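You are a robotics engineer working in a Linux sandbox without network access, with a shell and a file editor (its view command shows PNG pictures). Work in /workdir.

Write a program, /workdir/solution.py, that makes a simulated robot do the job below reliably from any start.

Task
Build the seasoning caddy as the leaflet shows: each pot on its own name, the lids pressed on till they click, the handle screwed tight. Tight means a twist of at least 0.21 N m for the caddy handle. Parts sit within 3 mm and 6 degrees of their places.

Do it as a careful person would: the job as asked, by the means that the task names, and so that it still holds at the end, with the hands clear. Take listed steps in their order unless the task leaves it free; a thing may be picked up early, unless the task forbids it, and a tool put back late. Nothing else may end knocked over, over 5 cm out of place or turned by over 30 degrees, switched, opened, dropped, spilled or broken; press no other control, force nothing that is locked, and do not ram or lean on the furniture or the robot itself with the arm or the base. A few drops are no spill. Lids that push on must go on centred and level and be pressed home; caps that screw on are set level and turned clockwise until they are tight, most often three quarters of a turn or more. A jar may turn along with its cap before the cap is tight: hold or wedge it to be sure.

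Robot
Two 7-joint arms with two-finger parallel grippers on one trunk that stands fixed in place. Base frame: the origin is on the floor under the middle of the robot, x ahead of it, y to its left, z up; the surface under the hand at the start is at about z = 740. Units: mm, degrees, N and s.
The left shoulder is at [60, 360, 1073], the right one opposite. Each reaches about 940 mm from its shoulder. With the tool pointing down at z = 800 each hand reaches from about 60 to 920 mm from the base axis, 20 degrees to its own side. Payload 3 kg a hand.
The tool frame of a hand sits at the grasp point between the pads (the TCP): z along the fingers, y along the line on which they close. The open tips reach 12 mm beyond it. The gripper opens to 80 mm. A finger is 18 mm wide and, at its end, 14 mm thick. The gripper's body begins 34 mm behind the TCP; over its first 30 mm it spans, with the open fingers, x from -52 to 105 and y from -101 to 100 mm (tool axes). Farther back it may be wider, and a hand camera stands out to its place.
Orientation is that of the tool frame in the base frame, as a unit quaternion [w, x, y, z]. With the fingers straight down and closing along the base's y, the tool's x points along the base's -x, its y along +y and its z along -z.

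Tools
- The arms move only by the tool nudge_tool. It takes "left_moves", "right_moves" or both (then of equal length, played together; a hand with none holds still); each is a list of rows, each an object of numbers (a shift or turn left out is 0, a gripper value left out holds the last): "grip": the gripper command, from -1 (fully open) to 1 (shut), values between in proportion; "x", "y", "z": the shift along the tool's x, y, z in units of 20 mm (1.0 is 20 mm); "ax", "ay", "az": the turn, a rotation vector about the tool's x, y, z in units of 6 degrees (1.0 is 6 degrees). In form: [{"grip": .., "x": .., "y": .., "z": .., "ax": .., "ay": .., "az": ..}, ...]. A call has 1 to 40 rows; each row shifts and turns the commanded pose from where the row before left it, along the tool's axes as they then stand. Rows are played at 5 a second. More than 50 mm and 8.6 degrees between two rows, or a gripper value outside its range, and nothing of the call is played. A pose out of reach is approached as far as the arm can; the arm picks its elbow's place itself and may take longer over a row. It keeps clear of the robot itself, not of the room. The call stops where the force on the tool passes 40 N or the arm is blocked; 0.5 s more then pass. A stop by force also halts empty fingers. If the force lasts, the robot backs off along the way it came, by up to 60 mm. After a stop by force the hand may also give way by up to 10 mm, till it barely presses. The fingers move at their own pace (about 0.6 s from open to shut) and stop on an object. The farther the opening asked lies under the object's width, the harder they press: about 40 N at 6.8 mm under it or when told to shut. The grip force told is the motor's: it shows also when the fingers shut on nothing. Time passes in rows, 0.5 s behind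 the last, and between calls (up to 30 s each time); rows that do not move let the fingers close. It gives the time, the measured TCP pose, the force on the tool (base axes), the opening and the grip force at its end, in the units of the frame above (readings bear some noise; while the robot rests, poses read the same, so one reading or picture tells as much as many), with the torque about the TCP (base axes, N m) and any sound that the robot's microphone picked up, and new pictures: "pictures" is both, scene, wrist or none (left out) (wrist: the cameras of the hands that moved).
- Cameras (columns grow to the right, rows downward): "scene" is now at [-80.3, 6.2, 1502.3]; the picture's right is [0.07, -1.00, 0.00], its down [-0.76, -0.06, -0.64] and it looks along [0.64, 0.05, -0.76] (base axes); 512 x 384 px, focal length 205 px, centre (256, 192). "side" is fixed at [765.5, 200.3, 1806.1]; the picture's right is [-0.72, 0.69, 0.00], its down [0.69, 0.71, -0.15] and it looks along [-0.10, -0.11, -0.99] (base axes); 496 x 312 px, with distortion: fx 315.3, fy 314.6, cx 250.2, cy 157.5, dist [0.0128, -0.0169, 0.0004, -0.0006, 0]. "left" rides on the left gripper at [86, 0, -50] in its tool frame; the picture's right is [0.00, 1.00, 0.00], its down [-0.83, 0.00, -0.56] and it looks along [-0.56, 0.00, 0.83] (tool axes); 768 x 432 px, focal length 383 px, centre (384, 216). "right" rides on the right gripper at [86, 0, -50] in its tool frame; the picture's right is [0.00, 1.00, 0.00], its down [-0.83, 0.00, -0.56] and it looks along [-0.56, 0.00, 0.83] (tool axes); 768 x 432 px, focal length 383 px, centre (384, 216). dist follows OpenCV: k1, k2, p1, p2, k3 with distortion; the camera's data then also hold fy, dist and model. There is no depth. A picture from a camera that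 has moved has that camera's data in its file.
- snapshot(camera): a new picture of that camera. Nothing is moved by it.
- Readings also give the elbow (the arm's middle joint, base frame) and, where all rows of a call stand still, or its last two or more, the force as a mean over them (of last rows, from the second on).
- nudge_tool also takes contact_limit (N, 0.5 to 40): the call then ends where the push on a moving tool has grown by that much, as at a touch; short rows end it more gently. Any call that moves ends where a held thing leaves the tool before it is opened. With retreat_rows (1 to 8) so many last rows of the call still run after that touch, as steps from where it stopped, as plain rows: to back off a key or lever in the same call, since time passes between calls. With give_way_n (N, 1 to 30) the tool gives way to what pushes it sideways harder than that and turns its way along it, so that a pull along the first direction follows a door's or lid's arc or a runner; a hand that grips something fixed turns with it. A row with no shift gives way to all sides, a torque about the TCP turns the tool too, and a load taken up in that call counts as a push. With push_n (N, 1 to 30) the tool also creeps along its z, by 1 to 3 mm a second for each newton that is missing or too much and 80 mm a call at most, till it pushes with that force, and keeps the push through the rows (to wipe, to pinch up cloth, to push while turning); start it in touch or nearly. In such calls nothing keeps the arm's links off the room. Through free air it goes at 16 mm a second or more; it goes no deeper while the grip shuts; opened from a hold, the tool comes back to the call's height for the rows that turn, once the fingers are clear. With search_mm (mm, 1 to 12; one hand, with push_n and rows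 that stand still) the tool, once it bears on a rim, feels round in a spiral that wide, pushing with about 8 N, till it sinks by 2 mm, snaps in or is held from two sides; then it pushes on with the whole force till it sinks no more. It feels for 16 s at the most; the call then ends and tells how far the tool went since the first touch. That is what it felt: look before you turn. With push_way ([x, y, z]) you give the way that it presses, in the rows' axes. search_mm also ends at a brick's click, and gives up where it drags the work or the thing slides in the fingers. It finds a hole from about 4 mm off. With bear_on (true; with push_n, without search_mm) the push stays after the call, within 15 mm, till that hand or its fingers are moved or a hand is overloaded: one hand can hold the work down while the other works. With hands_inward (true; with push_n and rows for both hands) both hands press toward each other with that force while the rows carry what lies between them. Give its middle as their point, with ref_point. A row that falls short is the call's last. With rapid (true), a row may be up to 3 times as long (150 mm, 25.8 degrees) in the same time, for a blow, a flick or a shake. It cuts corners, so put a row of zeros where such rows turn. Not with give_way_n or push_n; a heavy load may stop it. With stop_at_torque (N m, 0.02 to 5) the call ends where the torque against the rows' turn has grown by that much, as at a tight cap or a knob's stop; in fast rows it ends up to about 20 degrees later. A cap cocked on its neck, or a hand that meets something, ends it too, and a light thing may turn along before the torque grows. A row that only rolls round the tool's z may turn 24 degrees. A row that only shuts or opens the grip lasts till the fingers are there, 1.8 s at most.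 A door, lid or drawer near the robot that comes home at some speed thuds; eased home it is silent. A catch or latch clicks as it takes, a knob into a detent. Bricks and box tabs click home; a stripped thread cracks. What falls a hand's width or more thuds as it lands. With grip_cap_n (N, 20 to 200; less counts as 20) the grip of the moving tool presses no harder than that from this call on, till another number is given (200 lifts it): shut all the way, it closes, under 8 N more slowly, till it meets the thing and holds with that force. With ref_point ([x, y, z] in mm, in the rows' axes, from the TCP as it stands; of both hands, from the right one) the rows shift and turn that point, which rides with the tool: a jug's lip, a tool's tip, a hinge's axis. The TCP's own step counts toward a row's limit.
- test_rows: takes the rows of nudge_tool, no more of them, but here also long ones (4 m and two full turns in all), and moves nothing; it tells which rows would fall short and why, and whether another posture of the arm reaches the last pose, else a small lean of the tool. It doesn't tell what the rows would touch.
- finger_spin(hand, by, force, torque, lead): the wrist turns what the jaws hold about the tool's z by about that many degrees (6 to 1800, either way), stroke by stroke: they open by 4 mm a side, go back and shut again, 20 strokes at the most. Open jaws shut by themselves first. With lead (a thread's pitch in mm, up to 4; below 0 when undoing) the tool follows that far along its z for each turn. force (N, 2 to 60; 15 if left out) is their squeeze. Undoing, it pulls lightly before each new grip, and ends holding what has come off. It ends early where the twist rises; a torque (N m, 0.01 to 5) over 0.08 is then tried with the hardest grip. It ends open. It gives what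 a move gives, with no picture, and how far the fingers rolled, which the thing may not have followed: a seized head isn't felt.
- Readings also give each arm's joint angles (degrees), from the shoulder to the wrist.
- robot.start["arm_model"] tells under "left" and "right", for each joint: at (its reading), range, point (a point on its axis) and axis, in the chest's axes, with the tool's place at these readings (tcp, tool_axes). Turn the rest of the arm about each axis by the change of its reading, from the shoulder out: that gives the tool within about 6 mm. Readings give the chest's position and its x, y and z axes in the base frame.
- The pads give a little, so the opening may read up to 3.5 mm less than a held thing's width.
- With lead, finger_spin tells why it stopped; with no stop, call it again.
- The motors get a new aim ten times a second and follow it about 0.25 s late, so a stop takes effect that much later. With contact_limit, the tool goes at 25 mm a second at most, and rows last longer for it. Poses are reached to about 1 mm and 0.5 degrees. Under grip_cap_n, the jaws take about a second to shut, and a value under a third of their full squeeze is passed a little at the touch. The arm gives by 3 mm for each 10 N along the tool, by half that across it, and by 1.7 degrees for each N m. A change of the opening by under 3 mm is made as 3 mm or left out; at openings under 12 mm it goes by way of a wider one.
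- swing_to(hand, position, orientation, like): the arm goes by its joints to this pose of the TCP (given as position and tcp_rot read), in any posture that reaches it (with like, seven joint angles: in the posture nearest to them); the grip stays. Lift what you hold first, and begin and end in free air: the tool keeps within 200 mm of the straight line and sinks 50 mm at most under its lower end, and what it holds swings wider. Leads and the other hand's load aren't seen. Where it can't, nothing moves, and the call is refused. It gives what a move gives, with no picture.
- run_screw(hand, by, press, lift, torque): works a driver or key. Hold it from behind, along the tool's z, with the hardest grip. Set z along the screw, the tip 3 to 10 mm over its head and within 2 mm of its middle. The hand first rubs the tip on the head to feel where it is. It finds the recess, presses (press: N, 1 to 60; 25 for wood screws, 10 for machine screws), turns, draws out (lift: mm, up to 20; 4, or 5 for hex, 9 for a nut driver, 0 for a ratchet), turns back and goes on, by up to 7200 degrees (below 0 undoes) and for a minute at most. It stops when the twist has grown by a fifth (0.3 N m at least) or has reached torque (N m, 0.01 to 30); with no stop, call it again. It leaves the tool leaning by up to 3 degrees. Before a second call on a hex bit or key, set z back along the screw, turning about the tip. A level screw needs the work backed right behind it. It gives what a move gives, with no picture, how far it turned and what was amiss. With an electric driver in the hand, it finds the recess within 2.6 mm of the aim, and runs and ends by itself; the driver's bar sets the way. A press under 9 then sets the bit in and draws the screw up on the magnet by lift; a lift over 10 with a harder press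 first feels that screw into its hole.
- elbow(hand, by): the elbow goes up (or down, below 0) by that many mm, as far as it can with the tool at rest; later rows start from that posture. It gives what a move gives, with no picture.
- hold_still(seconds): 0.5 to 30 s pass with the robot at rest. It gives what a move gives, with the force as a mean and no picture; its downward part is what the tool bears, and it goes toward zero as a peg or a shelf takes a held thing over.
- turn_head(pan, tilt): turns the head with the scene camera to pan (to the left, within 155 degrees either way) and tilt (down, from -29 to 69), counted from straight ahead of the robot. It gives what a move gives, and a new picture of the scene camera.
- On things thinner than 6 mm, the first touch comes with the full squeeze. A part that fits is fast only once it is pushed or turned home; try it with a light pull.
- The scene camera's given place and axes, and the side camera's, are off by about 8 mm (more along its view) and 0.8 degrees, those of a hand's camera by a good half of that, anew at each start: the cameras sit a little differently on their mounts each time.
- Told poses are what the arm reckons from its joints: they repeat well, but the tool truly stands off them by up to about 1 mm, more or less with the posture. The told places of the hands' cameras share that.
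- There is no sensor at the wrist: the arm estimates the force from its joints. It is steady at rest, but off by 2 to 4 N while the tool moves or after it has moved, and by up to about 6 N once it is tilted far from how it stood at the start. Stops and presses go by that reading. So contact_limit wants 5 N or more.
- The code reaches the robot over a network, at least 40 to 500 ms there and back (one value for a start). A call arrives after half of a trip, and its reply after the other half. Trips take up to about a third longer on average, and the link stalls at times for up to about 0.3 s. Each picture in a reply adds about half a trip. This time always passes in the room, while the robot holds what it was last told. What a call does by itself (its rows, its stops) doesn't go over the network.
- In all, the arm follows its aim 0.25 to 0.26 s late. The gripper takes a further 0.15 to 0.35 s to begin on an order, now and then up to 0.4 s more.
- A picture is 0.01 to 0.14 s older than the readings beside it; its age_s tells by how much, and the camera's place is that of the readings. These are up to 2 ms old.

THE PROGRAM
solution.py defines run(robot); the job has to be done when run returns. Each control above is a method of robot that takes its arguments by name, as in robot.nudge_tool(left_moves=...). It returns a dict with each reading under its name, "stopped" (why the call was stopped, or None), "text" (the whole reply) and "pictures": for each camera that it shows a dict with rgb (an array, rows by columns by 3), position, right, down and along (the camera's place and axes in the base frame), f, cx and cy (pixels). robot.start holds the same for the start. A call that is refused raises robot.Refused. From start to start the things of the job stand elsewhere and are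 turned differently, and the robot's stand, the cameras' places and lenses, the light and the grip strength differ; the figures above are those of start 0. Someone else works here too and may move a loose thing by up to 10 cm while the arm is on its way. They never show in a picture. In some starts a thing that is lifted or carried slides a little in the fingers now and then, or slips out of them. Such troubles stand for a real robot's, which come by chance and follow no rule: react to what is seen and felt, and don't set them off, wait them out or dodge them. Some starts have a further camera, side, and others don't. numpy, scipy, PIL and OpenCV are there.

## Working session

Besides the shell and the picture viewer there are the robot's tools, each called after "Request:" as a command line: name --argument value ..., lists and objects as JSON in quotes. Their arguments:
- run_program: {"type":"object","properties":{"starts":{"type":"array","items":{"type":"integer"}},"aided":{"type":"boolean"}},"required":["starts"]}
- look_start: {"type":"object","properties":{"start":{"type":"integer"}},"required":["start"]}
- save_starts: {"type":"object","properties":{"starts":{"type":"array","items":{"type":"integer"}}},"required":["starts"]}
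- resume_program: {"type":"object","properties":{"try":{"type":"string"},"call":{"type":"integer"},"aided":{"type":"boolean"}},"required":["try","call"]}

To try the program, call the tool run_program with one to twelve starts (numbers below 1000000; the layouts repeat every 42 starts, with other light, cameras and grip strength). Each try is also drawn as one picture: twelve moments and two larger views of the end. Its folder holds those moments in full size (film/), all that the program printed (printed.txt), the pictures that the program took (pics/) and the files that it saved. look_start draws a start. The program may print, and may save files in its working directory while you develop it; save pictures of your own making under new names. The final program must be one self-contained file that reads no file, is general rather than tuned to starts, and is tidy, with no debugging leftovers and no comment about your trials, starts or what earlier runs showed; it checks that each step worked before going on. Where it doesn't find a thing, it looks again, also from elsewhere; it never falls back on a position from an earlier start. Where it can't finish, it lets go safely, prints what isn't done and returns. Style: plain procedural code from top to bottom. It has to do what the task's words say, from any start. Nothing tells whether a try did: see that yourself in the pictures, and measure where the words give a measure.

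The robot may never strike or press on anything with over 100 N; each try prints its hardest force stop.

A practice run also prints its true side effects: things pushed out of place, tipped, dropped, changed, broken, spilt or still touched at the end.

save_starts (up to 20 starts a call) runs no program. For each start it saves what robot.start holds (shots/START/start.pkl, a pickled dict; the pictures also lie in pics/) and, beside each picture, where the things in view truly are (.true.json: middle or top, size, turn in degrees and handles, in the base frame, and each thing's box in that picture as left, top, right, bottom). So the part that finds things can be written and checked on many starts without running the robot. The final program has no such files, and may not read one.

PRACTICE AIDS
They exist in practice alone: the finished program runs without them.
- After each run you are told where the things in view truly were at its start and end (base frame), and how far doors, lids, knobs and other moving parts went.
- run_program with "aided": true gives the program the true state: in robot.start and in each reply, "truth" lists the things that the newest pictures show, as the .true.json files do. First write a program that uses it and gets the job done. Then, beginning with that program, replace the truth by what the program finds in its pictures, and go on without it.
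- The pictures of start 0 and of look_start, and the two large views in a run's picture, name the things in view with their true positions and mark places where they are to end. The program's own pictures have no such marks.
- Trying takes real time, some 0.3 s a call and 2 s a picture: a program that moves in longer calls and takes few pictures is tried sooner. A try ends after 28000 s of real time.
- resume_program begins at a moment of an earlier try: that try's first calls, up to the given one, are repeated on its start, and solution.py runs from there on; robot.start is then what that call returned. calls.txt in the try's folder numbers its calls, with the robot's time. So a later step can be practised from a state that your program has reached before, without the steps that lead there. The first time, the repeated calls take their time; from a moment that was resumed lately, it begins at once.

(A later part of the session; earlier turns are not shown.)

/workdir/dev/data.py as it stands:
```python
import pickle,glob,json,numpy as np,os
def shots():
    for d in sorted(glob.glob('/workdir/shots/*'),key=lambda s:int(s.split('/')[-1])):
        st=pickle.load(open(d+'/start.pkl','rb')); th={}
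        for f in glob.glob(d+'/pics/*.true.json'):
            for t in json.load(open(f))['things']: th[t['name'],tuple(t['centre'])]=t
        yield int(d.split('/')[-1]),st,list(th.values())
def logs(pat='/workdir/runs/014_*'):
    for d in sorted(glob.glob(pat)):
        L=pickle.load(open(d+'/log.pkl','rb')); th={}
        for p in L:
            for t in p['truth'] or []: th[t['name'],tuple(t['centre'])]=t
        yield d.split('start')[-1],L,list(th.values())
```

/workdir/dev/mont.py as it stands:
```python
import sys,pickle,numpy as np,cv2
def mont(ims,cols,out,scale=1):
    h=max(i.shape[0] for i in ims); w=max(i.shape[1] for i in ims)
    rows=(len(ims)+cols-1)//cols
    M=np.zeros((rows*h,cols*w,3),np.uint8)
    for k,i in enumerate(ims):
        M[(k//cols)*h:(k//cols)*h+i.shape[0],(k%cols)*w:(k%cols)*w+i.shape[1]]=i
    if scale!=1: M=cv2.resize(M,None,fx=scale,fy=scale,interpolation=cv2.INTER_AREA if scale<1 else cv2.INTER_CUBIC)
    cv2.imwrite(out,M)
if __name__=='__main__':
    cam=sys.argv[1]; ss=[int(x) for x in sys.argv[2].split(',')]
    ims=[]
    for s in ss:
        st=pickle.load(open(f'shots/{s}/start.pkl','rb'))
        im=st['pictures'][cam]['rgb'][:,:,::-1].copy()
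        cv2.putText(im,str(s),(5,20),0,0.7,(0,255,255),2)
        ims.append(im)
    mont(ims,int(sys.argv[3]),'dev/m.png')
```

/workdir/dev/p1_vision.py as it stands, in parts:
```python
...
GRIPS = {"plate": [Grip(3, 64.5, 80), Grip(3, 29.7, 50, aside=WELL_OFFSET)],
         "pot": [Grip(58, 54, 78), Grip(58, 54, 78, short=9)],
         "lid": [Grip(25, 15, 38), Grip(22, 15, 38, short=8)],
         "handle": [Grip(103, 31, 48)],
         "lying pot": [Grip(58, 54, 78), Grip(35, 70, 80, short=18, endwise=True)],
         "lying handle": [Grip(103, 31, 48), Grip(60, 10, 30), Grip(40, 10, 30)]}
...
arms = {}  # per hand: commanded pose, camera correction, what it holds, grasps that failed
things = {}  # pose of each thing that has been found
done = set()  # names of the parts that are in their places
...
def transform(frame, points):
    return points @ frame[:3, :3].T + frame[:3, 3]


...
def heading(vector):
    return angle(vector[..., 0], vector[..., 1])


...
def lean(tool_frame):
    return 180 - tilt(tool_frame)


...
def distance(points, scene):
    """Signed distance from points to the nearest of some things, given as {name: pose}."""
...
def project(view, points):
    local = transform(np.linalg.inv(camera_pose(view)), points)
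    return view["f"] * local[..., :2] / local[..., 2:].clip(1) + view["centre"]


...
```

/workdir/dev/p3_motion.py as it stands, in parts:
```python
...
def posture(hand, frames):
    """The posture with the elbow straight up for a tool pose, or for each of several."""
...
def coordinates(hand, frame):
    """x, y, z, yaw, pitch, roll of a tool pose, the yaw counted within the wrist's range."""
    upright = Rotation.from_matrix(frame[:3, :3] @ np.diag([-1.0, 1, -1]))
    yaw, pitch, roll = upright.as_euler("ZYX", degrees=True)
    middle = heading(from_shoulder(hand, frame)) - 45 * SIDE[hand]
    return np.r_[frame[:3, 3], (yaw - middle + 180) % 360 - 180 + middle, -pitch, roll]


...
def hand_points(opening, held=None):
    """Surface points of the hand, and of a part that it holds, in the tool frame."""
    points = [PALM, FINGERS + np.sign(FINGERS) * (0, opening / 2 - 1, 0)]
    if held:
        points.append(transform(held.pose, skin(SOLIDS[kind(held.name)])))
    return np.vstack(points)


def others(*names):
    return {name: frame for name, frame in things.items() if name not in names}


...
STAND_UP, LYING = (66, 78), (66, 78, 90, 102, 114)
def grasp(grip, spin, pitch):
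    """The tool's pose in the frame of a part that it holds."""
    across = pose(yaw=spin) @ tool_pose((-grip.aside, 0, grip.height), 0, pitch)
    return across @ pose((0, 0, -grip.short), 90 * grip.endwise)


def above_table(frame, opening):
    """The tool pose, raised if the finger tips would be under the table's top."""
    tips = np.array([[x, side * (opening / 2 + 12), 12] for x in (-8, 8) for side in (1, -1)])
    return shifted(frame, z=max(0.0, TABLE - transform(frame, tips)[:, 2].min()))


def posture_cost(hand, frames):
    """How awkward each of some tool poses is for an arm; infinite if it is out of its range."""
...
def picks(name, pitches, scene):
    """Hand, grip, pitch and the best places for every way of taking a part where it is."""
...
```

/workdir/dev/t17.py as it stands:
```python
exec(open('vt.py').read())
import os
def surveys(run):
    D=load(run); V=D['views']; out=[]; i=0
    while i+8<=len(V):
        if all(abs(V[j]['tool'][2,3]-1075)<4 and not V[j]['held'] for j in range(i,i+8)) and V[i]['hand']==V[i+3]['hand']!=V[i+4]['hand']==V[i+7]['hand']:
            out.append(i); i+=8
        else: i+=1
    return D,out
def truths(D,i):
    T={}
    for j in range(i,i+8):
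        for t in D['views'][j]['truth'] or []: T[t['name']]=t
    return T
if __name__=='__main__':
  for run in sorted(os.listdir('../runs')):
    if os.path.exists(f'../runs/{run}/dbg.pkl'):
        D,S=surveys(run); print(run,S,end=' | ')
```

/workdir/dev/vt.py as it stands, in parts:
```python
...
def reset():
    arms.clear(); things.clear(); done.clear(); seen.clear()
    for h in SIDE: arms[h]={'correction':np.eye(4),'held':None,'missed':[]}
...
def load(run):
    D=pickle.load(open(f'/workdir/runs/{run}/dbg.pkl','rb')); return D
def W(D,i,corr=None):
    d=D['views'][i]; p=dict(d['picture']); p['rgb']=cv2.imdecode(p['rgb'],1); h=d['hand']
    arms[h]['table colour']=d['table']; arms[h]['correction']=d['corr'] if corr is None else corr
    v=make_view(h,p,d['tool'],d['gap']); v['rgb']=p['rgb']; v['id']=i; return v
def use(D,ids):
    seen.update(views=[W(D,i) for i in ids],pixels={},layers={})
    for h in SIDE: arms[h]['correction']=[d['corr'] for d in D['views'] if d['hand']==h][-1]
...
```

```bash
cd /workdir/dev; sort -k2 -n -r /tmp/mem.log | head -2; cat > t22.py <<'E'
exec(open('vt.py').read())
import pickle
L=pickle.load(open('leaf.pkl','rb')); print(type(L), len(L))
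reset(); D=load('041_start142'); 
F=D['views'][20]['things']['leaflet']; best=[]
for i,d in enumerate(D['views']):
    best.append((np.linalg.norm(d['picture']['position']-transform(F,np.array([0,0,150.]))),i))
acc=0;wt=1e-6
u,w=np.meshgrid(np.linspace(215,-215,1100),np.linspace(300,0,767)); P=transform(F,np.dstack([0*u+2,u,w]))
for _,i in sorted(best)[:0]: pass
cands=[]
for i,d in enumerate(D['views']):
    arms[d['hand']]['correction']=d['corr']; p=d['picture']; cam=np.eye(4); cam[:3,:3]=np.column_stack([p['right'],p['down'],p['along']]); cam[:3,3]=p['position']
    v=dict(told=cam,hand=d['hand'],f=p['f'],centre=np.array([p['cx'],p['cy']]))
    px=project(v,P[::20,::20]); ok=((px>0)&(px<(768,432))).all(2).mean(); cands.append((ok,i,v))
ok,i,v=max(cands,key=lambda c:c[0]); print(ok,i)
arms[v['hand']]['correction']=D['views'][i]['corr']
im=cv2.remap(cv2.imdecode(D['views'][i]['picture']['rgb'],1),project(v,P).astype(np.float32),None,cv2.INTER_CUBIC)
cv2.imwrite('m.png',im[:,:,::-1])
E
python3 t22.py
```

```text
02:25:49 2494 288:python3.13 282:python3.13 274:python3.13 272:python3.13 271:python3.13 254:python3.13
02:35:08 2491 275:python3.13 273:python3.13 273:python3.13 272:python3.13 271:python3.13 255:python3.13
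<class 'dict'> 42
0.7202797202797203 1
```

View /workdir/dev/m.png

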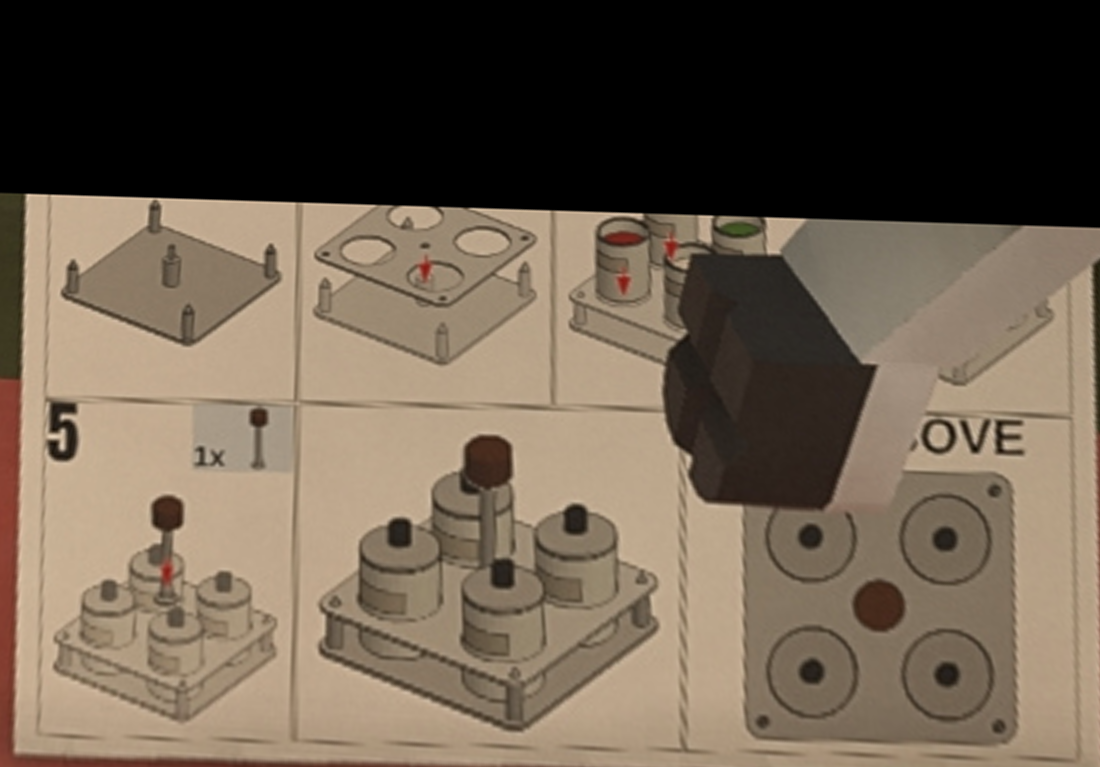

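Request:
run_program --starts '[148,149,150,151,153,155,157,158,160,161]' --aided true

```text
start 148: the program ran to its end; ended at 902 s after 512 calls; force stops 0; side effects: none; picture: runs/042_start148/film.png
truly, at the start (base frame, mm): caddy base middle [566.0, -102.0, 766.0], turned 9.0 degrees; caddy well plate middle [623.0, -318.0, 755.0], turned -92.0 degrees; chilli seasoning pot middle [767.0, -18.0, 775.0], turned 177.0 degrees; sugar seasoning pot middle [689.0, 108.0, 775.0], turned 92.0 degrees; peanut seasoning pot middle [796.0, 209.0, 775.0], turned 43.0 degrees; herb seasoning pot middle [565.0, 194.0, 775.0], turned -67.0 degrees; seasoning pot lid middle [611.0, 95.0, 754.0], turned -74.0 degrees; seasoning pot lid middle [466.0, 125.0, 754.0], turned 6.0 degrees; seasoning pot lid middle [770.0, -144.0, 754.0], turned -108.0 degrees; seasoning pot lid middle [747.0, -479.0, 754.0], turned -135.0 degrees; caddy handle middle [687.0, -549.0, 754.0], turned -36.0 degrees; wooden plate rest middle [623.0, -318.0, 747.0], turned -92.0 degrees; wooden peg stand middle [620.0, -455.0, 751.0], turned -90.0 degrees
truly, at the end (base frame, mm): caddy base middle [566.0, -102.0, 766.0], turned 9.0 degrees; caddy well plate middle [567.0, -102.0, 777.0], turned -81.0 degrees; chilli seasoning pot middle [532.0, -149.0, 782.0], turned -142.0 degrees; sugar seasoning pot middle [614.0, -138.0, 782.0], turned 72.0 degrees; peanut seasoning pot middle [518.0, -65.0, 782.0], turned 12.0 degrees; herb seasoning pot middle [601.0, -55.0, 782.0], turned -70.0 degrees; seasoning pot lid middle [614.0, -138.0, 824.0], turned -92.0 degrees; seasoning pot lid middle [518.0, -65.0, 824.0], turned -11.0 degrees; seasoning pot lid middle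 [601.0, -55.0, 824.0], turned -95.0 degrees; seasoning pot lid middle [532.0, -149.0, 824.0], turned -130.0 degrees; caddy handle middle [566.0, -102.0, 837.0], turned 16.0 degrees; wooden peg stand middle [620.0, -455.0, 751.0], turned -90.0 degrees; wooden plate rest middle [623.0, -318.0, 747.0], turned -92.0 degrees
The caddy is built.
cpu 71 views 66 time 902.3 done 10 elbow 270 surveys 2 twist 0.41 top 896.60

start 149: the program ran to its end; ended at 1230 s after 641 calls; force stops 0; side effects: none; picture: runs/042_start149/film.png
truly, at the start (base frame, mm): caddy base middle [801.0, 42.0, 766.0], turned -84.0 degrees; caddy well plate middle [684.0, -168.0, 755.0], turned -89.0 degrees; chilli seasoning pot middle [607.0, 78.0, 775.0], turned -10.0 degrees; sugar seasoning pot middle [757.0, 261.0, 775.0], turned 80.0 degrees; peanut seasoning pot middle [716.0, 437.0, 775.0], turned 157.0 degrees; herb seasoning pot middle [640.0, 180.0, 775.0], turned 88.0 degrees; seasoning pot lid middle [511.0, 29.0, 754.0], turned 148.0 degrees; seasoning pot lid middle [831.0, 362.0, 754.0], turned -48.0 degrees; seasoning pot lid middle [607.0, -22.0, 754.0], turned -22.0 degrees; seasoning pot lid middle [848.0, -231.0, 754.0], turned 159.0 degrees; caddy handle middle [799.0, -276.0, 754.0], turned 94.0 degrees; wooden plate rest middle [684.0, -168.0, 747.0], turned -89.0 degrees; wooden peg stand middle [715.0, -350.0, 751.0], turned -71.0 degrees
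truly, at the end (base frame, mm): caddy base middle [801.0, 42.0, 766.0], turned -85.0 degrees; caddy well plate middle [801.0, 41.0, 777.0], turned -85.0 degrees; chilli seasoning pot middle [756.0, 79.0, 782.0], turned -19.0 degrees; sugar seasoning pot middle [764.0, -4.0, 782.0], turned 75.0 degrees; peanut seasoning pot middle [839.0, 86.0, 782.0], turned -154.0 degrees; herb seasoning pot middle [847.0, 3.0, 782.0], turned 115.0 degrees; seasoning pot lid middle [764.0, -4.0, 824.0], turned 134.0 degrees; seasoning pot lid middle [847.0, 3.0, 824.0], turned -12.0 degrees; seasoning pot lid middle [839.0, 86.0, 824.0], turned 69.0 degrees; seasoning pot lid middle [756.0, 79.0, 824.0], turned 137.0 degrees; caddy handle middle [801.0, 42.0, 837.0], turned -175.0 degrees
The caddy is built.
cpu 73 views 69 time 1229.3 done 10 elbow 194 surveys 2 twist 0.27 top 897.20

start 150: the program ran to its end; ended at 1030 s after 628 calls; force stops 0; side effects: none; picture: runs/042_start150/film.png
truly, at the start (base frame, mm): caddy base middle [650.0, -77.0, 766.0], turned -88.0 degrees; caddy well plate middle [577.0, -275.0, 755.0], turned -2.0 degrees; chilli seasoning pot middle [789.0, 237.0, 775.0], turned -71.0 degrees; sugar seasoning pot middle [631.0, 91.0, 775.0], turned -40.0 degrees; peanut seasoning pot middle [672.0, 195.0, 775.0], turned -169.0 degrees; herb seasoning pot middle [492.0, 33.0, 775.0], turned 14.0 degrees; seasoning pot lid middle [562.0, 267.0, 754.0], turned -119.0 degrees; seasoning pot lid middle [489.0, 174.0, 754.0], turned -37.0 degrees; seasoning pot lid middle [792.0, -108.0, 754.0], turned -41.0 degrees; seasoning pot lid middle [853.0, -300.0, 754.0], turned 56.0 degrees; caddy handle middle [624.0, -499.0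, 754.0], turned -37.0 degrees; wooden plate rest middle [630.0, -270.0, 747.0], turned -90.0 degrees; wooden peg stand middle [599.0, -431.0, 751.0], turned -85.0 degrees
truly, at the end (base frame, mm): caddy base middle [649.0, -77.0, 766.0], turned -88.0 degrees; caddy well plate middle [649.0, -76.0, 777.0], turned 2.0 degrees; chilli seasoning pot middle [608.0, -36.0, 782.0], turned -98.0 degrees; sugar seasoning pot middle [609.0, -120.0, 782.0], turned -34.0 degrees; peanut seasoning pot middle [689.0, -34.0, 782.0], turned 130.0 degrees; herb seasoning pot middle [692.0, -116.0, 782.0], turned -7.0 degrees; seasoning pot lid middle [689.0, -34.0, 824.0], turned -150.0 degrees; seasoning pot lid middle [692.0, -116.0, 824.0], turned -67.0 degrees; seasoning pot lid middle [608.0, -36.0, 824.0], turned -180.0 degrees; seasoning pot lid middle [609.0, -120.0, 824.0], turned 75.0 degrees; caddy handle middle [649.0, -77.0, 837.0], turned 54.0 degrees; wooden peg stand middle [599.0, -431.0, 751.0], turned -85.0 degrees; wooden plate rest middle [630.0, -270.0, 747.0], turned -90.0 degrees
The caddy is built.
cpu 94 views 96 time 1030.0 done 10 elbow 225 surveys 5 234 slip sugar pot [622.  11. 896.] 442 slip lid 2 [628. 117. 897.] 442 thud 609 slip lid 3 [ 792. -108.  862.] twist 0.44 top 896.67

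start 151: the program ran to its end; ended at 943 s after 586 calls; force stops 0; side effects: none; picture: runs/042_start151/film.png
truly, at the start (base frame, mm): caddy base middle [670.0, 30.0, 766.0], turned -90.0 degrees; caddy well plate middle [735.0, -157.0, 751.0], turned 87.0 degrees; chilli seasoning pot middle [747.0, 200.0, 775.0], turned -81.0 degrees; sugar seasoning pot middle [544.0, 336.0, 775.0], turned 18.0 degrees; peanut seasoning pot middle [495.0, 159.0, 775.0], turned -80.0 degrees; herb seasoning pot middle [726.0, 359.0, 775.0], turned 160.0 degrees; seasoning pot lid middle [609.0, 207.0, 754.0], turned -169.0 degrees; seasoning pot lid middle [643.0, 358.0, 754.0], turned 166.0 degrees; seasoning pot lid middle [502.0, -115.0, 754.0], turned 137.0 degrees; seasoning pot lid middle [805.0, 25.0, 754.0], turned 51.0 degrees; caddy handle middle [449.0, -325.0, 754.0], turned -101.0 degrees; wooden peg stand middle [461.0, -268.0, 751.0], turned -51.0 degrees; wooden plate rest middle [630.0, -220.0, 747.0], turned -90.0 degrees
truly, at the end (base frame, mm): caddy base middle [670.0, 30.0, 766.0], turned -90.0 degrees; caddy well plate middle [671.0, 30.0, 777.0], turned 90.0 degrees; chilli seasoning pot middle [630.0, 72.0, 782.0], turned -96.0 degrees; sugar seasoning pot middle [630.0, -12.0, 782.0], turned -27.0 degrees; peanut seasoning pot middle [714.0, 72.0, 782.0], turned -65.0 degrees; herb seasoning pot middle [713.0, -12.0, 782.0], turned 115.0 degrees; seasoning pot lid middle [630.0, -12.0, 824.0], turned 174.0 degrees; seasoning pot lid middle [713.0, -12.0, 824.0], turned 139.0 degrees; seasoning pot lid middle [714.0, 72.0, 824.0], turned 161.0 degrees; seasoning pot lid middle [630.0, 72.0, 824.0], turned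 130.0 degrees; caddy handle middle [670.0, 30.0, 837.0], turned 136.0 degrees; wooden peg stand middle [461.0, -268.0, 751.0], turned -51.0 degrees; wooden plate rest middle [629.0, -221.0, 747.0], turned -90.0 degrees
The caddy is built.
cpu 89 views 78 time 942.9 done 10 elbow 241 surveys 3 611 slip handle [ 493. -321.  788.] twist 0.34 top 895.96

start 153: the program ran to its end; ended at 1064 s after 629 calls; force stops 0; side effects: none; picture: runs/042_start153/film.png
truly, at the start (base frame, mm): caddy base middle [720.0, 80.0, 766.0], turned -90.0 degrees; caddy well plate middle [634.0, -123.0, 754.0], turned 103.0 degrees; chilli seasoning pot middle [783.0, 312.0, 775.0], turned -53.0 degrees; sugar seasoning pot middle [833.0, 216.0, 775.0], turned -171.0 degrees; peanut seasoning pot middle [687.0, 266.0, 775.0], turned -99.0 degrees; herb seasoning pot middle [695.0, 439.0, 775.0], turned 130.0 degrees; seasoning pot lid middle [563.0, 208.0, 754.0], turned -119.0 degrees; seasoning pot lid middle [542.0, 329.0, 754.0], turned -6.0 degrees; seasoning pot lid middle [814.0, -150.0, 754.0], turned -56.0 degrees; seasoning pot lid middle [907.0, -215.0, 754.0], turned -17.0 degrees; caddy handle middle [612.0, -345.0, 754.0], turned 176.0 degrees; wooden plate rest middle [678.0, -171.0, 747.0], turned -93.0 degrees; wooden peg stand middle [682.0, -311.0, 751.0], turned -84.0 degrees
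truly, at the end (base frame, mm): caddy base middle [718.0, 77.0, 766.0], turned -90.0 degrees; caddy well plate middle [718.0, 78.0, 777.0], turned 90.0 degrees; chilli seasoning pot middle [677.0, 120.0, 782.0], turned -70.0 degrees; sugar seasoning pot middle [677.0, 37.0, 782.0], turned -142.0 degrees; peanut seasoning pot middle [761.0, 118.0, 782.0], turned -109.0 degrees; herb seasoning pot middle [760.0, 35.0, 782.0], turned 83.0 degrees; seasoning pot lid middle [761.0, 118.0, 824.0], turned -121.0 degrees; seasoning pot lid middle [760.0, 35.0, 824.0], turned -28.0 degrees; seasoning pot lid middle [677.0, 120.0, 824.0], turned -48.0 degrees; seasoning pot lid middle [677.0, 37.0, 824.0], turned -54.0 degrees; caddy handle middle [718.0, 77.0, 837.0], turned -81.0 degrees; wooden peg stand middle [682.0, -311.0, 751.0], turned -84.0 degrees
The caddy is built.
cpu 88 views 90 time 1064.1 done 10 elbow 186 surveys 4 twist 0.33 top 896.87

start 155: the program ran to its end; ended at 1170 s after 602 calls; force stops 0; side effects: none; picture: runs/042_start155/film.png
truly, at the start (base frame, mm): caddy base middle [478.0, 33.0, 766.0], turned 90.0 degrees; caddy well plate middle [587.0, -284.0, 755.0], turned -86.0 degrees; chilli seasoning pot middle [766.0, -95.0, 775.0], turned 71.0 degrees; sugar seasoning pot middle [699.0, 236.0, 775.0], turned -110.0 degrees; peanut seasoning pot middle [445.0, -139.0, 775.0], turned -123.0 degrees; herb seasoning pot middle [660.0, -40.0, 775.0], turned 147.0 degrees; seasoning pot lid middle [692.0, 351.0, 754.0], turned -75.0 degrees; seasoning pot lid middle [682.0, 96.0, 754.0], turned -32.0 degrees; seasoning pot lid middle [728.0, -199.0, 754.0], turned -66.0 degrees; seasoning pot lid middle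 [594.0, -128.0, 754.0], turned -75.0 degrees; caddy handle middle [459.0, -257.0, 762.0], turned -171.0 degrees; wooden plate rest middle [587.0, -284.0, 747.0], turned -86.0 degrees; wooden peg stand middle [620.0, -455.0, 751.0], turned -90.0 degrees
truly, at the end (base frame, mm): caddy base middle [478.0, 33.0, 766.0], turned 90.0 degrees; caddy well plate middle [479.0, 32.0, 777.0], turned -90.0 degrees; chilli seasoning pot middle [521.0, -10.0, 782.0], turned 57.0 degrees; sugar seasoning pot middle [522.0, 75.0, 782.0], turned -176.0 degrees; peanut seasoning pot middle [436.0, -10.0, 782.0], turned -81.0 degrees; herb seasoning pot middle [437.0, 75.0, 782.0], turned 168.0 degrees; seasoning pot lid middle [436.0, -10.0, 824.0], turned -120.0 degrees; seasoning pot lid middle [521.0, -10.0, 824.0], turned -47.0 degrees; seasoning pot lid middle [522.0, 75.0, 824.0], turned -36.0 degrees; seasoning pot lid middle [437.0, 75.0, 824.0], turned -100.0 degrees; caddy handle middle [478.0, 33.0, 837.0], turned -72.0 degrees; wooden plate rest middle [587.0, -284.0, 747.0], turned -86.0 degrees; wooden peg stand middle [620.0, -455.0, 751.0], turned -90.0 degrees
The caddy is built.
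cpu 88 views 86 time 1169.5 done 10 elbow 275 surveys 4 679 slip lid 2 [691. 349. 789.] twist 0.31 top 896.19

start 157: the program ran to its end; ended at 839 s after 542 calls; force stops 0; side effects: none; picture: runs/042_start157/film.png
truly, at the start (base frame, mm): caddy base middle [664.0, -76.0, 766.0], turned -90.0 degrees; caddy well plate middle [589.0, -284.0, 754.0], turned 104.0 degrees; chilli seasoning pot middle [769.0, 259.0, 775.0], turned 147.0 degrees; sugar seasoning pot middle [595.0, 297.0, 775.0], turned 146.0 degrees; peanut seasoning pot middle [481.0, 60.0, 775.0], turned 89.0 degrees; herb seasoning pot middle [664.0, 109.0, 775.0], turned -86.0 degrees; seasoning pot lid middle [516.0, -82.0, 754.0], turned -25.0 degrees; seasoning pot lid middle [551.0, 203.0, 754.0], turned -164.0 degrees; seasoning pot lid middle [802.0, -123.0, 754.0], turned 96.0 degrees; seasoning pot lid middle [784.0, -421.0, 754.0], turned 3.0 degrees; caddy handle middle [818.0, -240.0, 754.0], turned 1.0 degrees; wooden plate rest middle [619.0, -323.0, 747.0], turned -83.0 degrees; wooden peg stand middle [620.0, -455.0, 751.0], turned -90.0 degrees
truly, at the end (base frame, mm): caddy base middle [662.0, -78.0, 766.0], turned -90.0 degrees; caddy well plate middle [662.0, -78.0, 777.0], turned 90.0 degrees; chilli seasoning pot middle [621.0, -37.0, 782.0], turned 120.0 degrees; sugar seasoning pot middle [620.0, -119.0, 782.0], turned 113.0 degrees; peanut seasoning pot middle [704.0, -34.0, 782.0], turned 71.0 degrees; herb seasoning pot middle [704.0, -119.0, 782.0], turned -44.0 degrees; seasoning pot lid middle [621.0, -37.0, 824.0], turned -31.0 degrees; seasoning pot lid middle [704.0, -34.0, 824.0], turned 172.0 degrees; seasoning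 pot lid middle [704.0, -119.0, 824.0], turned 99.0 degrees; seasoning pot lid middle [620.0, -119.0, 824.0], turned 31.0 degrees; caddy handle middle [818.0, -240.0, 754.0], turned 1.0 degrees; wooden peg stand middle [620.0, -455.0, 751.0], turned -90.0 degrees; wooden plate rest middle [618.0, -322.0, 747.0], turned -84.0 degrees
Not done: handle
cpu 138 views 134 time 838.8 done 9 elbow 331 surveys 11

start 158: the program ran to its end; ended at 823 s after 530 calls; force stops 0; side effects: none; picture: runs/042_start158/film.png
truly, at the start (base frame, mm): caddy base middle [641.0, 35.0, 766.0], turned 77.0 degrees; caddy well plate middle [507.0, -191.0, 755.0], turned 82.0 degrees; chilli seasoning pot middle [790.0, 55.0, 775.0], turned 97.0 degrees; sugar seasoning pot middle [472.0, 189.0, 775.0], turned 178.0 degrees; peanut seasoning pot middle [747.0, 337.0, 775.0], turned 152.0 degrees; herb seasoning pot middle [643.0, 376.0, 775.0], turned 53.0 degrees; seasoning pot lid middle [456.0, 73.0, 754.0], turned -114.0 degrees; seasoning pot lid middle [660.0, 223.0, 754.0], turned -82.0 degrees; seasoning pot lid middle [762.0, -135.0, 754.0], turned 2.0 degrees; seasoning pot lid middle [696.0, -255.0, 754.0], turned -52.0 degrees; caddy handle middle [778.0, -370.0, 754.0], turned -7.0 degrees; wooden plate rest middle [570.0, -221.0, 747.0], turned -91.0 degrees; wooden peg stand middle [620.0, -355.0, 751.0], turned -90.0 degrees
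truly, at the end (base frame, mm): caddy base middle [641.0, 35.0, 766.0], turned 77.0 degrees; caddy well plate middle [641.0, 34.0, 777.0], turned 77.0 degrees; chilli seasoning pot middle [673.0, -16.0, 782.0], turned 59.0 degrees; sugar seasoning pot middle [693.0, 66.0, 782.0], turned 176.0 degrees; peanut seasoning pot middle [590.0, 2.0, 782.0], turned 89.0 degrees; herb seasoning pot middle [609.0, 84.0, 782.0], turned 25.0 degrees; seasoning pot lid middle [590.0, 2.0, 824.0], turned -128.0 degrees; seasoning pot lid middle [609.0, 84.0, 824.0], turned -96.0 degrees; seasoning pot lid middle [693.0, 66.0, 824.0], turned 18.0 degrees; seasoning pot lid middle [673.0, -16.0, 824.0], turned -32.0 degrees; caddy handle middle [641.0, 35.0, 837.0], turned 52.0 degrees; wooden peg stand middle [620.0, -355.0, 751.0], turned -90.0 degrees; wooden plate rest middle [570.0, -222.0, 747.0], turned -91.0 degrees
The caddy is built.
cpu 74 views 68 time 823.2 done 10 elbow 235 surveys 2 twist 0.44 top 896.18

start 160: the program ran to its end; ended at 869 s after 517 calls; force stops 0; side effects: none; picture: runs/042_start160/film.png
truly, at the start (base frame, mm): caddy base middle [723.0, 0.0, 766.0], turned -92.0 degrees; caddy well plate middle [634.0, -198.0, 755.0], turned -89.0 degrees; chilli seasoning pot middle [833.0, 258.0, 775.0], turned 116.0 degrees; sugar seasoning pot middle [535.0, 44.0, 775.0], turned -88.0 degrees; peanut seasoning pot middle [461.0, 194.0, 775.0], turned 10.0 degrees; herb seasoning pot middle [562.0, 304.0, 775.0], turned -110.0 degrees; seasoning pot lid middle [805.0, 148.0, 754.0], turned -100.0 degrees; seasoning pot lid middle [742.0, 229.0, 754.0], turned -176.0 degrees; seasoning pot lid middle [464.0, -101.0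, 754.0], turned -6.0 degrees; seasoning pot lid middle [783.0, -162.0, 754.0], turned -130.0 degrees; caddy handle middle [746.0, -492.0, 754.0], turned -87.0 degrees; wooden plate rest middle [625.0, -261.0, 747.0], turned -98.0 degrees
truly, at the end (base frame, mm): caddy base middle [723.0, -1.0, 766.0], turned -92.0 degrees; caddy well plate middle [723.0, -1.0, 777.0], turned -92.0 degrees; chilli seasoning pot middle [683.0, 42.0, 782.0], turned 97.0 degrees; sugar seasoning pot middle [681.0, -42.0, 782.0], turned -87.0 degrees; peanut seasoning pot middle [767.0, 40.0, 782.0], turned 24.0 degrees; herb seasoning pot middle [764.0, -43.0, 782.0], turned -29.0 degrees; seasoning pot lid middle [681.0, -42.0, 824.0], turned -148.0 degrees; seasoning pot lid middle [767.0, 40.0, 824.0], turned 170.0 degrees; seasoning pot lid middle [683.0, 42.0, 824.0], turned 17.0 degrees; seasoning pot lid middle [764.0, -43.0, 824.0], turned -76.0 degrees; caddy handle middle [723.0, -1.0, 837.0], turned 8.0 degrees; wooden plate rest middle [626.0, -261.0, 747.0], turned -98.0 degrees
The caddy is built.
cpu 67 views 66 time 868.7 done 10 elbow 234 surveys 2 twist 0.28 top 896.07

start 161: the program ran to its end; ended at 1292 s after 746 calls; force stops 0; side effects: none; picture: runs/042_start161/film.png
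truly, at the start (base frame, mm): caddy base middle [696.0, 33.0, 766.0], turned -88.0 degrees; caddy well plate middle [441.0, -142.0, 741.0], turned 114.0 degrees; chilli seasoning pot middle [514.0, 167.0, 775.0], turned 130.0 degrees; sugar seasoning pot middle [676.0, 365.0, 775.0], turned -2.0 degrees; peanut seasoning pot middle [447.0, 310.0, 775.0], turned 179.0 degrees; herb seasoning pot middle [814.0, 400.0, 775.0], turned -164.0 degrees; seasoning pot lid middle [533.0, 39.0, 754.0], turned -117.0 degrees; seasoning pot lid middle [661.0, 191.0, 754.0], turned -141.0 degrees; seasoning pot lid middle [807.0, -384.0, 754.0], turned 12.0 degrees; seasoning pot lid middle [879.0, -206.0, 754.0], turned -127.0 degrees; caddy handle middle [802.0, -233.0, 754.0], turned 3.0 degrees
truly, at the end (base frame, mm): caddy base middle [696.0, 33.0, 766.0], turned -88.0 degrees; caddy well plate middle [695.0, 32.0, 777.0], turned 92.0 degrees; chilli seasoning pot middle [651.0, 73.0, 782.0], turned 42.0 degrees; sugar seasoning pot middle [654.0, -11.0, 782.0], turned -19.0 degrees; peanut seasoning pot middle [735.0, 76.0, 782.0], turned 118.0 degrees; herb seasoning pot middle [738.0, -8.0, 782.0], turned 165.0 degrees; seasoning pot lid middle [654.0, -11.0, 824.0], turned -126.0 degrees; seasoning pot lid middle [735.0, 76.0, 824.0], turned -119.0 degrees; seasoning pot lid middle [738.0, -8.0, 824.0], turned 41.0 degrees; seasoning pot lid middle [651.0, 73.0, 824.0], turned -176.0 degrees; caddy handle middle [696.0, 33.0, 837.0], turned -30.0 degrees; wooden peg stand middle [620.0, -355.0, 751.0], turned -90.0 degrees
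The caddy is built.
cpu 113 views 126 time 1291.6 done 10 elbow 239 surveys 8 twist 0.27 top 895.80
```

```bash
cd /workdir; python3 -c "
import json,glob
d=json.load(open(glob.glob('shots/0/pics/*scene.true.json')[0])); print(str(d)[:700]); print({k for t in (d if isinstance(d,list) else d.get('things',[])) for k in t})"; grep -n "fit_part handle" -A8 runs/042_start157/trace.txt | grep -v "swing\|'hand'" | cut -c1-200 | head -12; grep "  handle #" runs/042_start157/trace.txt | cut -c1-160 | head -4;  grep -v "swing\|'hand'\|find_\|HELD\|inhand\|  \. \|tick_off\|^ *[0-9]*   measure" runs/042_start161/trace.txt | cut -c1-170 | awk '$1>430' | grep -v "insert\|lower\|press_home\|survey = " | head -60
```

```text
{'time_s': 0.0, 'things': [{'name': 'caddy base', 'centre': [723.0, 199.0, 766.0], 'size': [168.0, 168.0, 52.0], 'yaw': 13.0, 'tilt': 0, 'foot_top_z': [740.0, 792.0], 'box': [215, 151, 248, 179]}, {'name': 'caddy well plate', 'centre': [530.0, -132.0, 755.0], 'size': [168.0, 168.0, 3.0], 'yaw': -103.0, 'tilt': 0, 'foot_top_z': [754.0, 757.0], 'box': [273, 182, 315, 217]}, {'name': 'chilli seasoning pot', 'centre': [541.0, 440.0, 775.0], 'size': [54.0, 54.0, 70.0], 'yaw': -150.0, 'tilt': 0, 'foot_top_z': [740.0, 810.0], 'box': [166, 175, 182, 193]}, {'name': 'sugar seasoning pot', 'centre': [791.0, 414.0, 775.0], 'size': [54.0, 54.0, 70.0], 'yaw': 5.0, 'tilt': 0, 'foot_top_z': [740.0, 810.0],
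{'name', 'tilt', 'foot_top_z', 'box', 'size', 'centre', 'yaw'}
442:   570  > fit_part handle
443-   570   < tick_off handle = False
444-   570   > pass_on handle ()
445-   570   < pass_on = False
446-   570  < fit_part = False
447-   570  > survey
448-   577     . r 1 -1.0  [ 365.8 -334.9 1075. ] F [0.5, 0.5, 0.6] M 0.0 gap 79.9 0.1  
--
471:   601  > fit_part handle
472-   601   < tick_off handle = False
473-   601   > pass_on handle ()
474-   601   < pass_on = False
    61  measure  handle #0 q0.64 step [ 1.6 -6.5 -0.8 -3.1  0.4  0. ] at [ 819.7 -239.5  752.3] tilt 88.1 truth-est [-1.7 -0.5  1.7] tilt 88
   570   measure  handle #54 q0.64 step [ 2.5 -6.3  0.9 -3.1 -0.7  0. ] at [ 819.  -240.4  752.6] tilt 87.0 truth-est [-1.   0.4  1.4] tilt 88
   601   measure  handle #62 q0.62 step [ 1.8 -7.7  1.3 -4.5 -0.6  0. ] at [ 819.  -240.1  753.2] tilt 87.1 truth-est [-1.   0.1  0.8] tilt 88
   632   measure  handle #70 q0.62 step [ 2.  -4.8  1.8 -2.7  0.4  0. ] at [ 820.2 -239.8  752.1] tilt 88.1 truth-est [-2.2 -0.2  1.9] tilt 88
   452  < fit_part = True
   452  > fit_part lid 4
   452   > pick lid 4 (13.71 right (25 15 38 0 0 False) 0 40.17 <[654.9 -10.5 810. ] y-88.3 t0.0> 118.71)
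   465     measure  lid 4 #44 q1.00 step [-0.5  0.1  0.1  0.   0.   0. ] at [533.   39.4 753.3] tilt 0.0 truth-est [-0.  -0.4  0.7] tilt 0
   465    < locate right = True
   478   < pick = True
   483    measure  plate #46 q0.97 step [ 0.6 -0.9 -0.1  0.   0.   0.1] at [694.7  32.2 777.4] tilt 0.0 truth-est [ 0.3 -0.2 -0.4] tilt 0
   483    measure  sugar pot #46 q0.92 step [-0.2 -0.7  0.2  0.   0.  -0. ] at [653.4 -11.  782.2] tilt 0.0 truth-est [ 0.6 -0.  -0.2] tilt 0
   511  < fit_part = True
   511  > fit_part lid 3
   511   > pick lid 3 (93.60 right (25 15 38 0 0 False) 20 25.64 <[651.2  72.6 810. ] y-88.1 t0.0> 424.34)
   519     measure  lid 3 #48 q0.92 step [ 0.3 -0.   0.4  0.  -0.  -0. ] at [ 878.7 -206.2  753.8] tilt 0.0 truth-est [0.3 0.2 0.2] tilt 0
   519    < locate right = True
   532   < pick = True
   539    measure  plate #50 q0.98 step [ 0.1  0.4 -0.1  0.   0.  -0. ] at [694.9  31.9 777.4] tilt 0.0 truth-est [ 0.1  0.1 -0.4] tilt 0
   539    measure  chilli pot #50 q0.72 step [-0.1 -0.1  0.   0.  -0.  -0. ] at [651.5  72.6 782. ] tilt 0.0 truth-est [-0.5  0.4 -0. ] tilt 0
   566  < fit_part = True
   566  > survey
   595  > fit_part handle
   595   > pass_on handle ((143.43 right (60 10 30 0 0 False) -78 -179.87 <[ 540. -140.  740.] y0.0 t0.0> 324.62) (144.53 right (60 10 30 0 0 False) -78 -179.87 <[ 540. -
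   595    > pick handle (143.43 right (60 10 30 0 0 False) -78 -179.87 <[ 540. -140.  740.] y0.0 t0.0> 324.62)
   614      measure  handle #60 q0.68 step [ 0.4 -1.4 -0.7  0.1  0.5 -0. ] at [ 802.1 -234.8  753.4] tilt 87.3 truth-est [-0.1  1.8  0.6] tilt 88
   617     < locate right = True
   628    < pick = False
   628   < pass_on = False
   628  < fit_part = False
   628  > survey
   655  > fit_part handle
   655   > pass_on handle ((173.17 right (60 10 30 0 0 False) -78 -179.87 <[ 540. -140.  740.] y0.0 t0.0> 324.62) (174.26 right (60 10 30 0 0 False) -78 -179.87 <[ 540. -
   655    > pick handle (173.17 right (60 10 30 0 0 False) -78 -179.87 <[ 540. -140.  740.] y0.0 t0.0> 324.62)
   673      measure  handle #70 q0.70 step [-0.  -1.2 -0.6  0.   0.3 -0. ] at [ 802.3 -234.8  752.8] tilt 87.5 truth-est [-0.3  1.8  1.2] tilt 88
   676     < locate right = True
   687    < pick = False
   687   < pass_on = False
   687  < fit_part = False
   687  > survey
   714  > fit_part handle
   714   > pass_on handle ((199.62 right (60 10 30 0 0 False) -78 -191.87 <[ 540. -140.  740.] y0.0 t0.0> 324.62) (201.37 right (60 10 30 0 0 False) -78 -191.87 <[480.  8
   714    > pick handle (199.62 right (60 10 30 0 0 False) -78 -191.87 <[ 540. -140.  740.] y0.0 t0.0> 324.62)
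   731      measure  handle #80 q0.73 step [ 0.8 -1.5 -0.7 -0.2  0.3 -0. ] at [ 802.  -234.9  753.3] tilt 87.4 truth-est [-0.   1.9  0.7] tilt 88
   734     < locate right = True
   745    < pick = False
   745   < pass_on = False
   745  < fit_part = False
   745  > survey
   771  > fit_part handle
   771   > pass_on handle ((218.13 right (60 10 30 0 0 False) -78 -179.85 <[ 540. -140.  740.] y0.0 t0.0> 324.62) (219.21 right (60 10 30 0 0 False) -78 -179.85 <[ 540. -
   771    > pick handle (218.13 right (60 10 30 0 0 False) -78 -179.85 <[ 540. -140.  740.] y0.0 t0.0> 324.62)
   789      measure  handle #90 q0.69 step [ 1.  -2.8 -0.4 -0.5  0.6 -0. ] at [ 801.7 -234.9  753.9] tilt 87.1 truth-est [0.3 1.9 0.1] tilt 88
   792     < locate right = True
   803    < pick = False
   803   < pass_on = False
   803  < fit_part = False
   803  > survey
   833  > fit_part handle
   833   > pass_on handle ((244.67 right (60 10 30 0 0 False) -78 -191.86 <[ 540. -140.  740.] y0.0 t0.0> 324.62) (246.43 right (60 10 30 0 0 False) -78 -191.86 <[480.  8
   833    > pick handle (244.67 right (60 10 30 0 0 False) -78 -191.86 <[ 540. -140.  740.] y0.0 t0.0> 324.62)
   851      measure  handle #100 q0.67 step [ 0.4 -1.1 -0.6 -0.2  0.5 -0. ] at [ 802.  -234.8  753.5] tilt 87.2 truth-est [-0.   1.8  0.5] tilt 88
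   854     < locate right = True
   867    < pick = False
```

```bash
cd /workdir; awk '$1>=614 && $1<=628' runs/042_start161/trace.txt | cut -c1-200;  awk '$1>=865 && $1<=1060' runs/042_start161/trace.txt | grep "pick \|pick =\|contact_limit\|1 1.0\|set_down" | cut -c1-170 | head -20; cd dev; cat > t23.py <<'E'
exec(open('t17.py').read().split("if __name__")[0])
reset(); D=load('042_start157'); use(D,range(54,62)); d=D['views'][62]; things.update(d['things']); done.update(d['done'])
H=things['handle']; print('axis',H[:3,2],H[:3,3],'leaflet',things['leaflet'][:3,3],things['base'][:3,3])
for h,g,p,pl in picks('handle',LYING,things): print(h,g.height,p,[round(x.cost) for x in pl])
for g in GRIPS['lying handle']:
  for pitch in (-114,-102,-90,-78,-66,66,78,90,102,114):
    row=[]
    for sp in (0,180):
        T=above_table(H@grasp(g,heading(H[2,:2])+sp,pitch),g.opening)
        if lean(T)>80: continue
        P=posture('right',T); row.append(f"yaw{coordinates('right',T)[3]:.0f} lean{lean(T):.0f} reach{P.reach:.0f} J7 {P.joints[6]:.0f} c{posture_cost('right',T[None])[0]:.0f} room{distance(transform(T,hand_points(g.opening)),others('handle')).min():.0f}")
    print(g.height,pitch,*row)
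E
python3 t23.py
```

```text
   614      measure  handle #60 q0.68 step [ 0.4 -1.4 -0.7  0.1  0.5 -0. ] at [ 802.1 -234.8  753.4] tilt 87.3 truth-est [-0.1  1.8  0.6] tilt 88
   617     < locate right = True
   624       . r 15  {'contact_limit': 7} [ 802.5 -233.2  767.9] F [2.5, -1.2, 0.5] M -0.08 gap 29.7 0.1 touch 
   626       . r 1 0.25  [ 801.4 -233.2  768.7] F [2.2, -1.3, -1.2] M -0.12 gap 29.7 0.1  
   628    < pick = False
   628   < pass_on = False
   628  < fit_part = False
   628  > survey
   867    < pick = False
   895    > pick handle (262.68 right (60 10 30 0 0 False) -78 -179.85 <[ 540. -140.  740.] y0.0 t0.0> 324.62)
   924       . r 15  {'contact_limit': 7} [ 801.9 -232.4  767.6] F [1.8, -3.1, 6.6] M -0.13 gap 29.7 0.1  
   926       . r 12  {'contact_limit': 5} [ 801.9 -232.2  767.6] F [2.0, -1.6, 2.2] M -0.13 gap 29.7 0.1 touch 
   930    < pick = False
   961    > pick handle (281.23 right (60 10 30 0 0 False) -78 -167.87 <[ 540. -140.  740.] y0.0 t0.0> 324.62)
   993       . r 15  {'contact_limit': 7} [ 800.9 -233.8  768.8] F [1.6, -0.3, -0.8] M -0.08 gap 30.2 0.1  
   995       . r 11  {'contact_limit': 5} [ 801.7 -233.6  764. ] F [1.5, 0.6, 0.7] M -0.07 gap 30.5 0.3 touch 
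   998       . r 1 1.0  [ 801.8 -233.2  765.9] F [3.1, -0.7, 1.5] M -0.14 gap 8.9 30.4  
  1000    < pick = True
  1000    > set_down right ((<[ 540. -140.  740.] y0.0 t0.0> 324.62) (<[480.  80. 740.] y0.0 t0.0> 301.33) (<[ 540. -140.  740.] y0.0 t0.0> 339.62) (<[ 600. -180.  740.] 
  1014       . r 11  {'contact_limit': 6} [ 546.8 -148.4  798.6] F [2.1, -0.3, -1.2] M -0.12 gap 8.9 30.2 touch 
  1020    < set_down = True
  1020   > pick handle (0.00 left (103 31 48 0 0 False) 0 -46.17 <[695.2  32.5 779. ] y-88.1 t0.0> 60.84)
  1040      . l 14  {'contact_limit': 7} [ 541.9 -143.4  852.4] F [-1.9, -2.6, 0.9] M 0.16 gap 47.5 0.1  
  1043      . l 9  {'contact_limit': 5} [ 541.7 -143.4  842.6] F [-1.7, -1.8, 2.1] M 0.04 gap 47.5 0.0  
  1045      . l 1 1.0  [ 542.  -143.6  842.6] F [-0.8, -1.5, 2.2] M -0.06 gap 31.1 29.8  
  1047   < pick = True
axis [-0.31  0.95  0.05] [ 837.21 -295.96  749.52] leaflet [860.  -47.5 740. ] [660.38 -77.55 740.  ]
103 -114 yaw-72 lean27 reach703 J7 64 c47 room-38
103 -102 yaw-72 lean15 reach692 J7 71 c22 room-33
103 -90 yaw-72 lean3 reach685 J7 81 c8 room-28
103 -78 yaw-72 lean9 reach682 J7 93 c12 room-24
103 -66 yaw-72 lean21 reach684 J7 104 cinf room-21
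103 66 yaw108 lean21 reach684 J7 -76 c24 room-21
103 78 yaw108 lean9 reach682 J7 -87 c12 room-24
103 90 yaw108 lean3 reach685 J7 -99 c9 room-28
103 102 yaw108 lean15 reach692 J7 -109 c24 room-33
103 114 yaw108 lean27 reach703 J7 -116 c48 room-38
60 -114 yaw-72 lean27 reach713 J7 64 c59 room-44
60 -102 yaw-72 lean15 reach700 J7 69 c30 room-41
60 -90 yaw-72 lean3 reach691 J7 78 c12 room-43
60 -78 yaw-72 lean9 reach686 J7 90 c14 room-39
60 -66 yaw-72 lean21 reach686 J7 101 cinf room-36
60 66 yaw108 lean21 reach686 J7 -79 c25 room-36
60 78 yaw108 lean9 reach686 J7 -90 c14 room-39
60 90 yaw108 lean3 reach691 J7 -102 c13 room-43
60 102 yaw108 lean15 reach700 J7 -111 c31 room-41
60 114 yaw108 lean27 reach713 J7 -116 c61 room-44
40 -114 yaw-72 lean27 reach718 J7 64 cinf room-39
40 -102 yaw-72 lean15 reach705 J7 68 c34 room-42
40 -90 yaw-72 lean3 reach695 J7 77 c15 room-42
40 -78 yaw-72 lean9 reach689 J7 88 c15 room-43
40 -66 yaw-72 lean21 reach687 J7 100 c27 room-42
40 66 yaw108 lean21 reach687 J7 -80 c26 room-42
40 78 yaw108 lean9 reach689 J7 -92 c15 room-43
40 90 yaw108 lean3 reach695 J7 -103 c16 room-42
40 102 yaw108 lean15 reach705 J7 -112 c36 room-42
40 114 yaw108 lean27 reach718 J7 -116 cinf room-39
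```

```bash
cd /workdir/dev; cat > t24.py <<'E'
exec(open('vt.py').read())
reset(); D=load('042_start161'); E=load('042_start157')
a=[W(D,i)['rgb'][::-1,::-1,::-1] for i in (60,61)]
b=[W(E,i)['rgb'][::-1,::-1,::-1] for i in range(54,62) if E['views'][i]['hand']=='right'][1:3]
cv2.imwrite('m.png',cv2.resize(np.vstack([np.hstack(a),np.hstack(b)]),None,fx=.8,fy=.8,interpolation=cv2.INTER_AREA))
print([t for t in D['views'][60]['truth'] if 'rest' in t['name']])
E
python3 t24.py
```

```text
[{'name': 'wooden plate rest', 'centre': [729.0, -157.0, 747.0], 'size': [144.0, 140.0, 14.0], 'yaw': -96.0, 'tilt': 0, 'foot_top_z': [740.0, 754.0]}]
```

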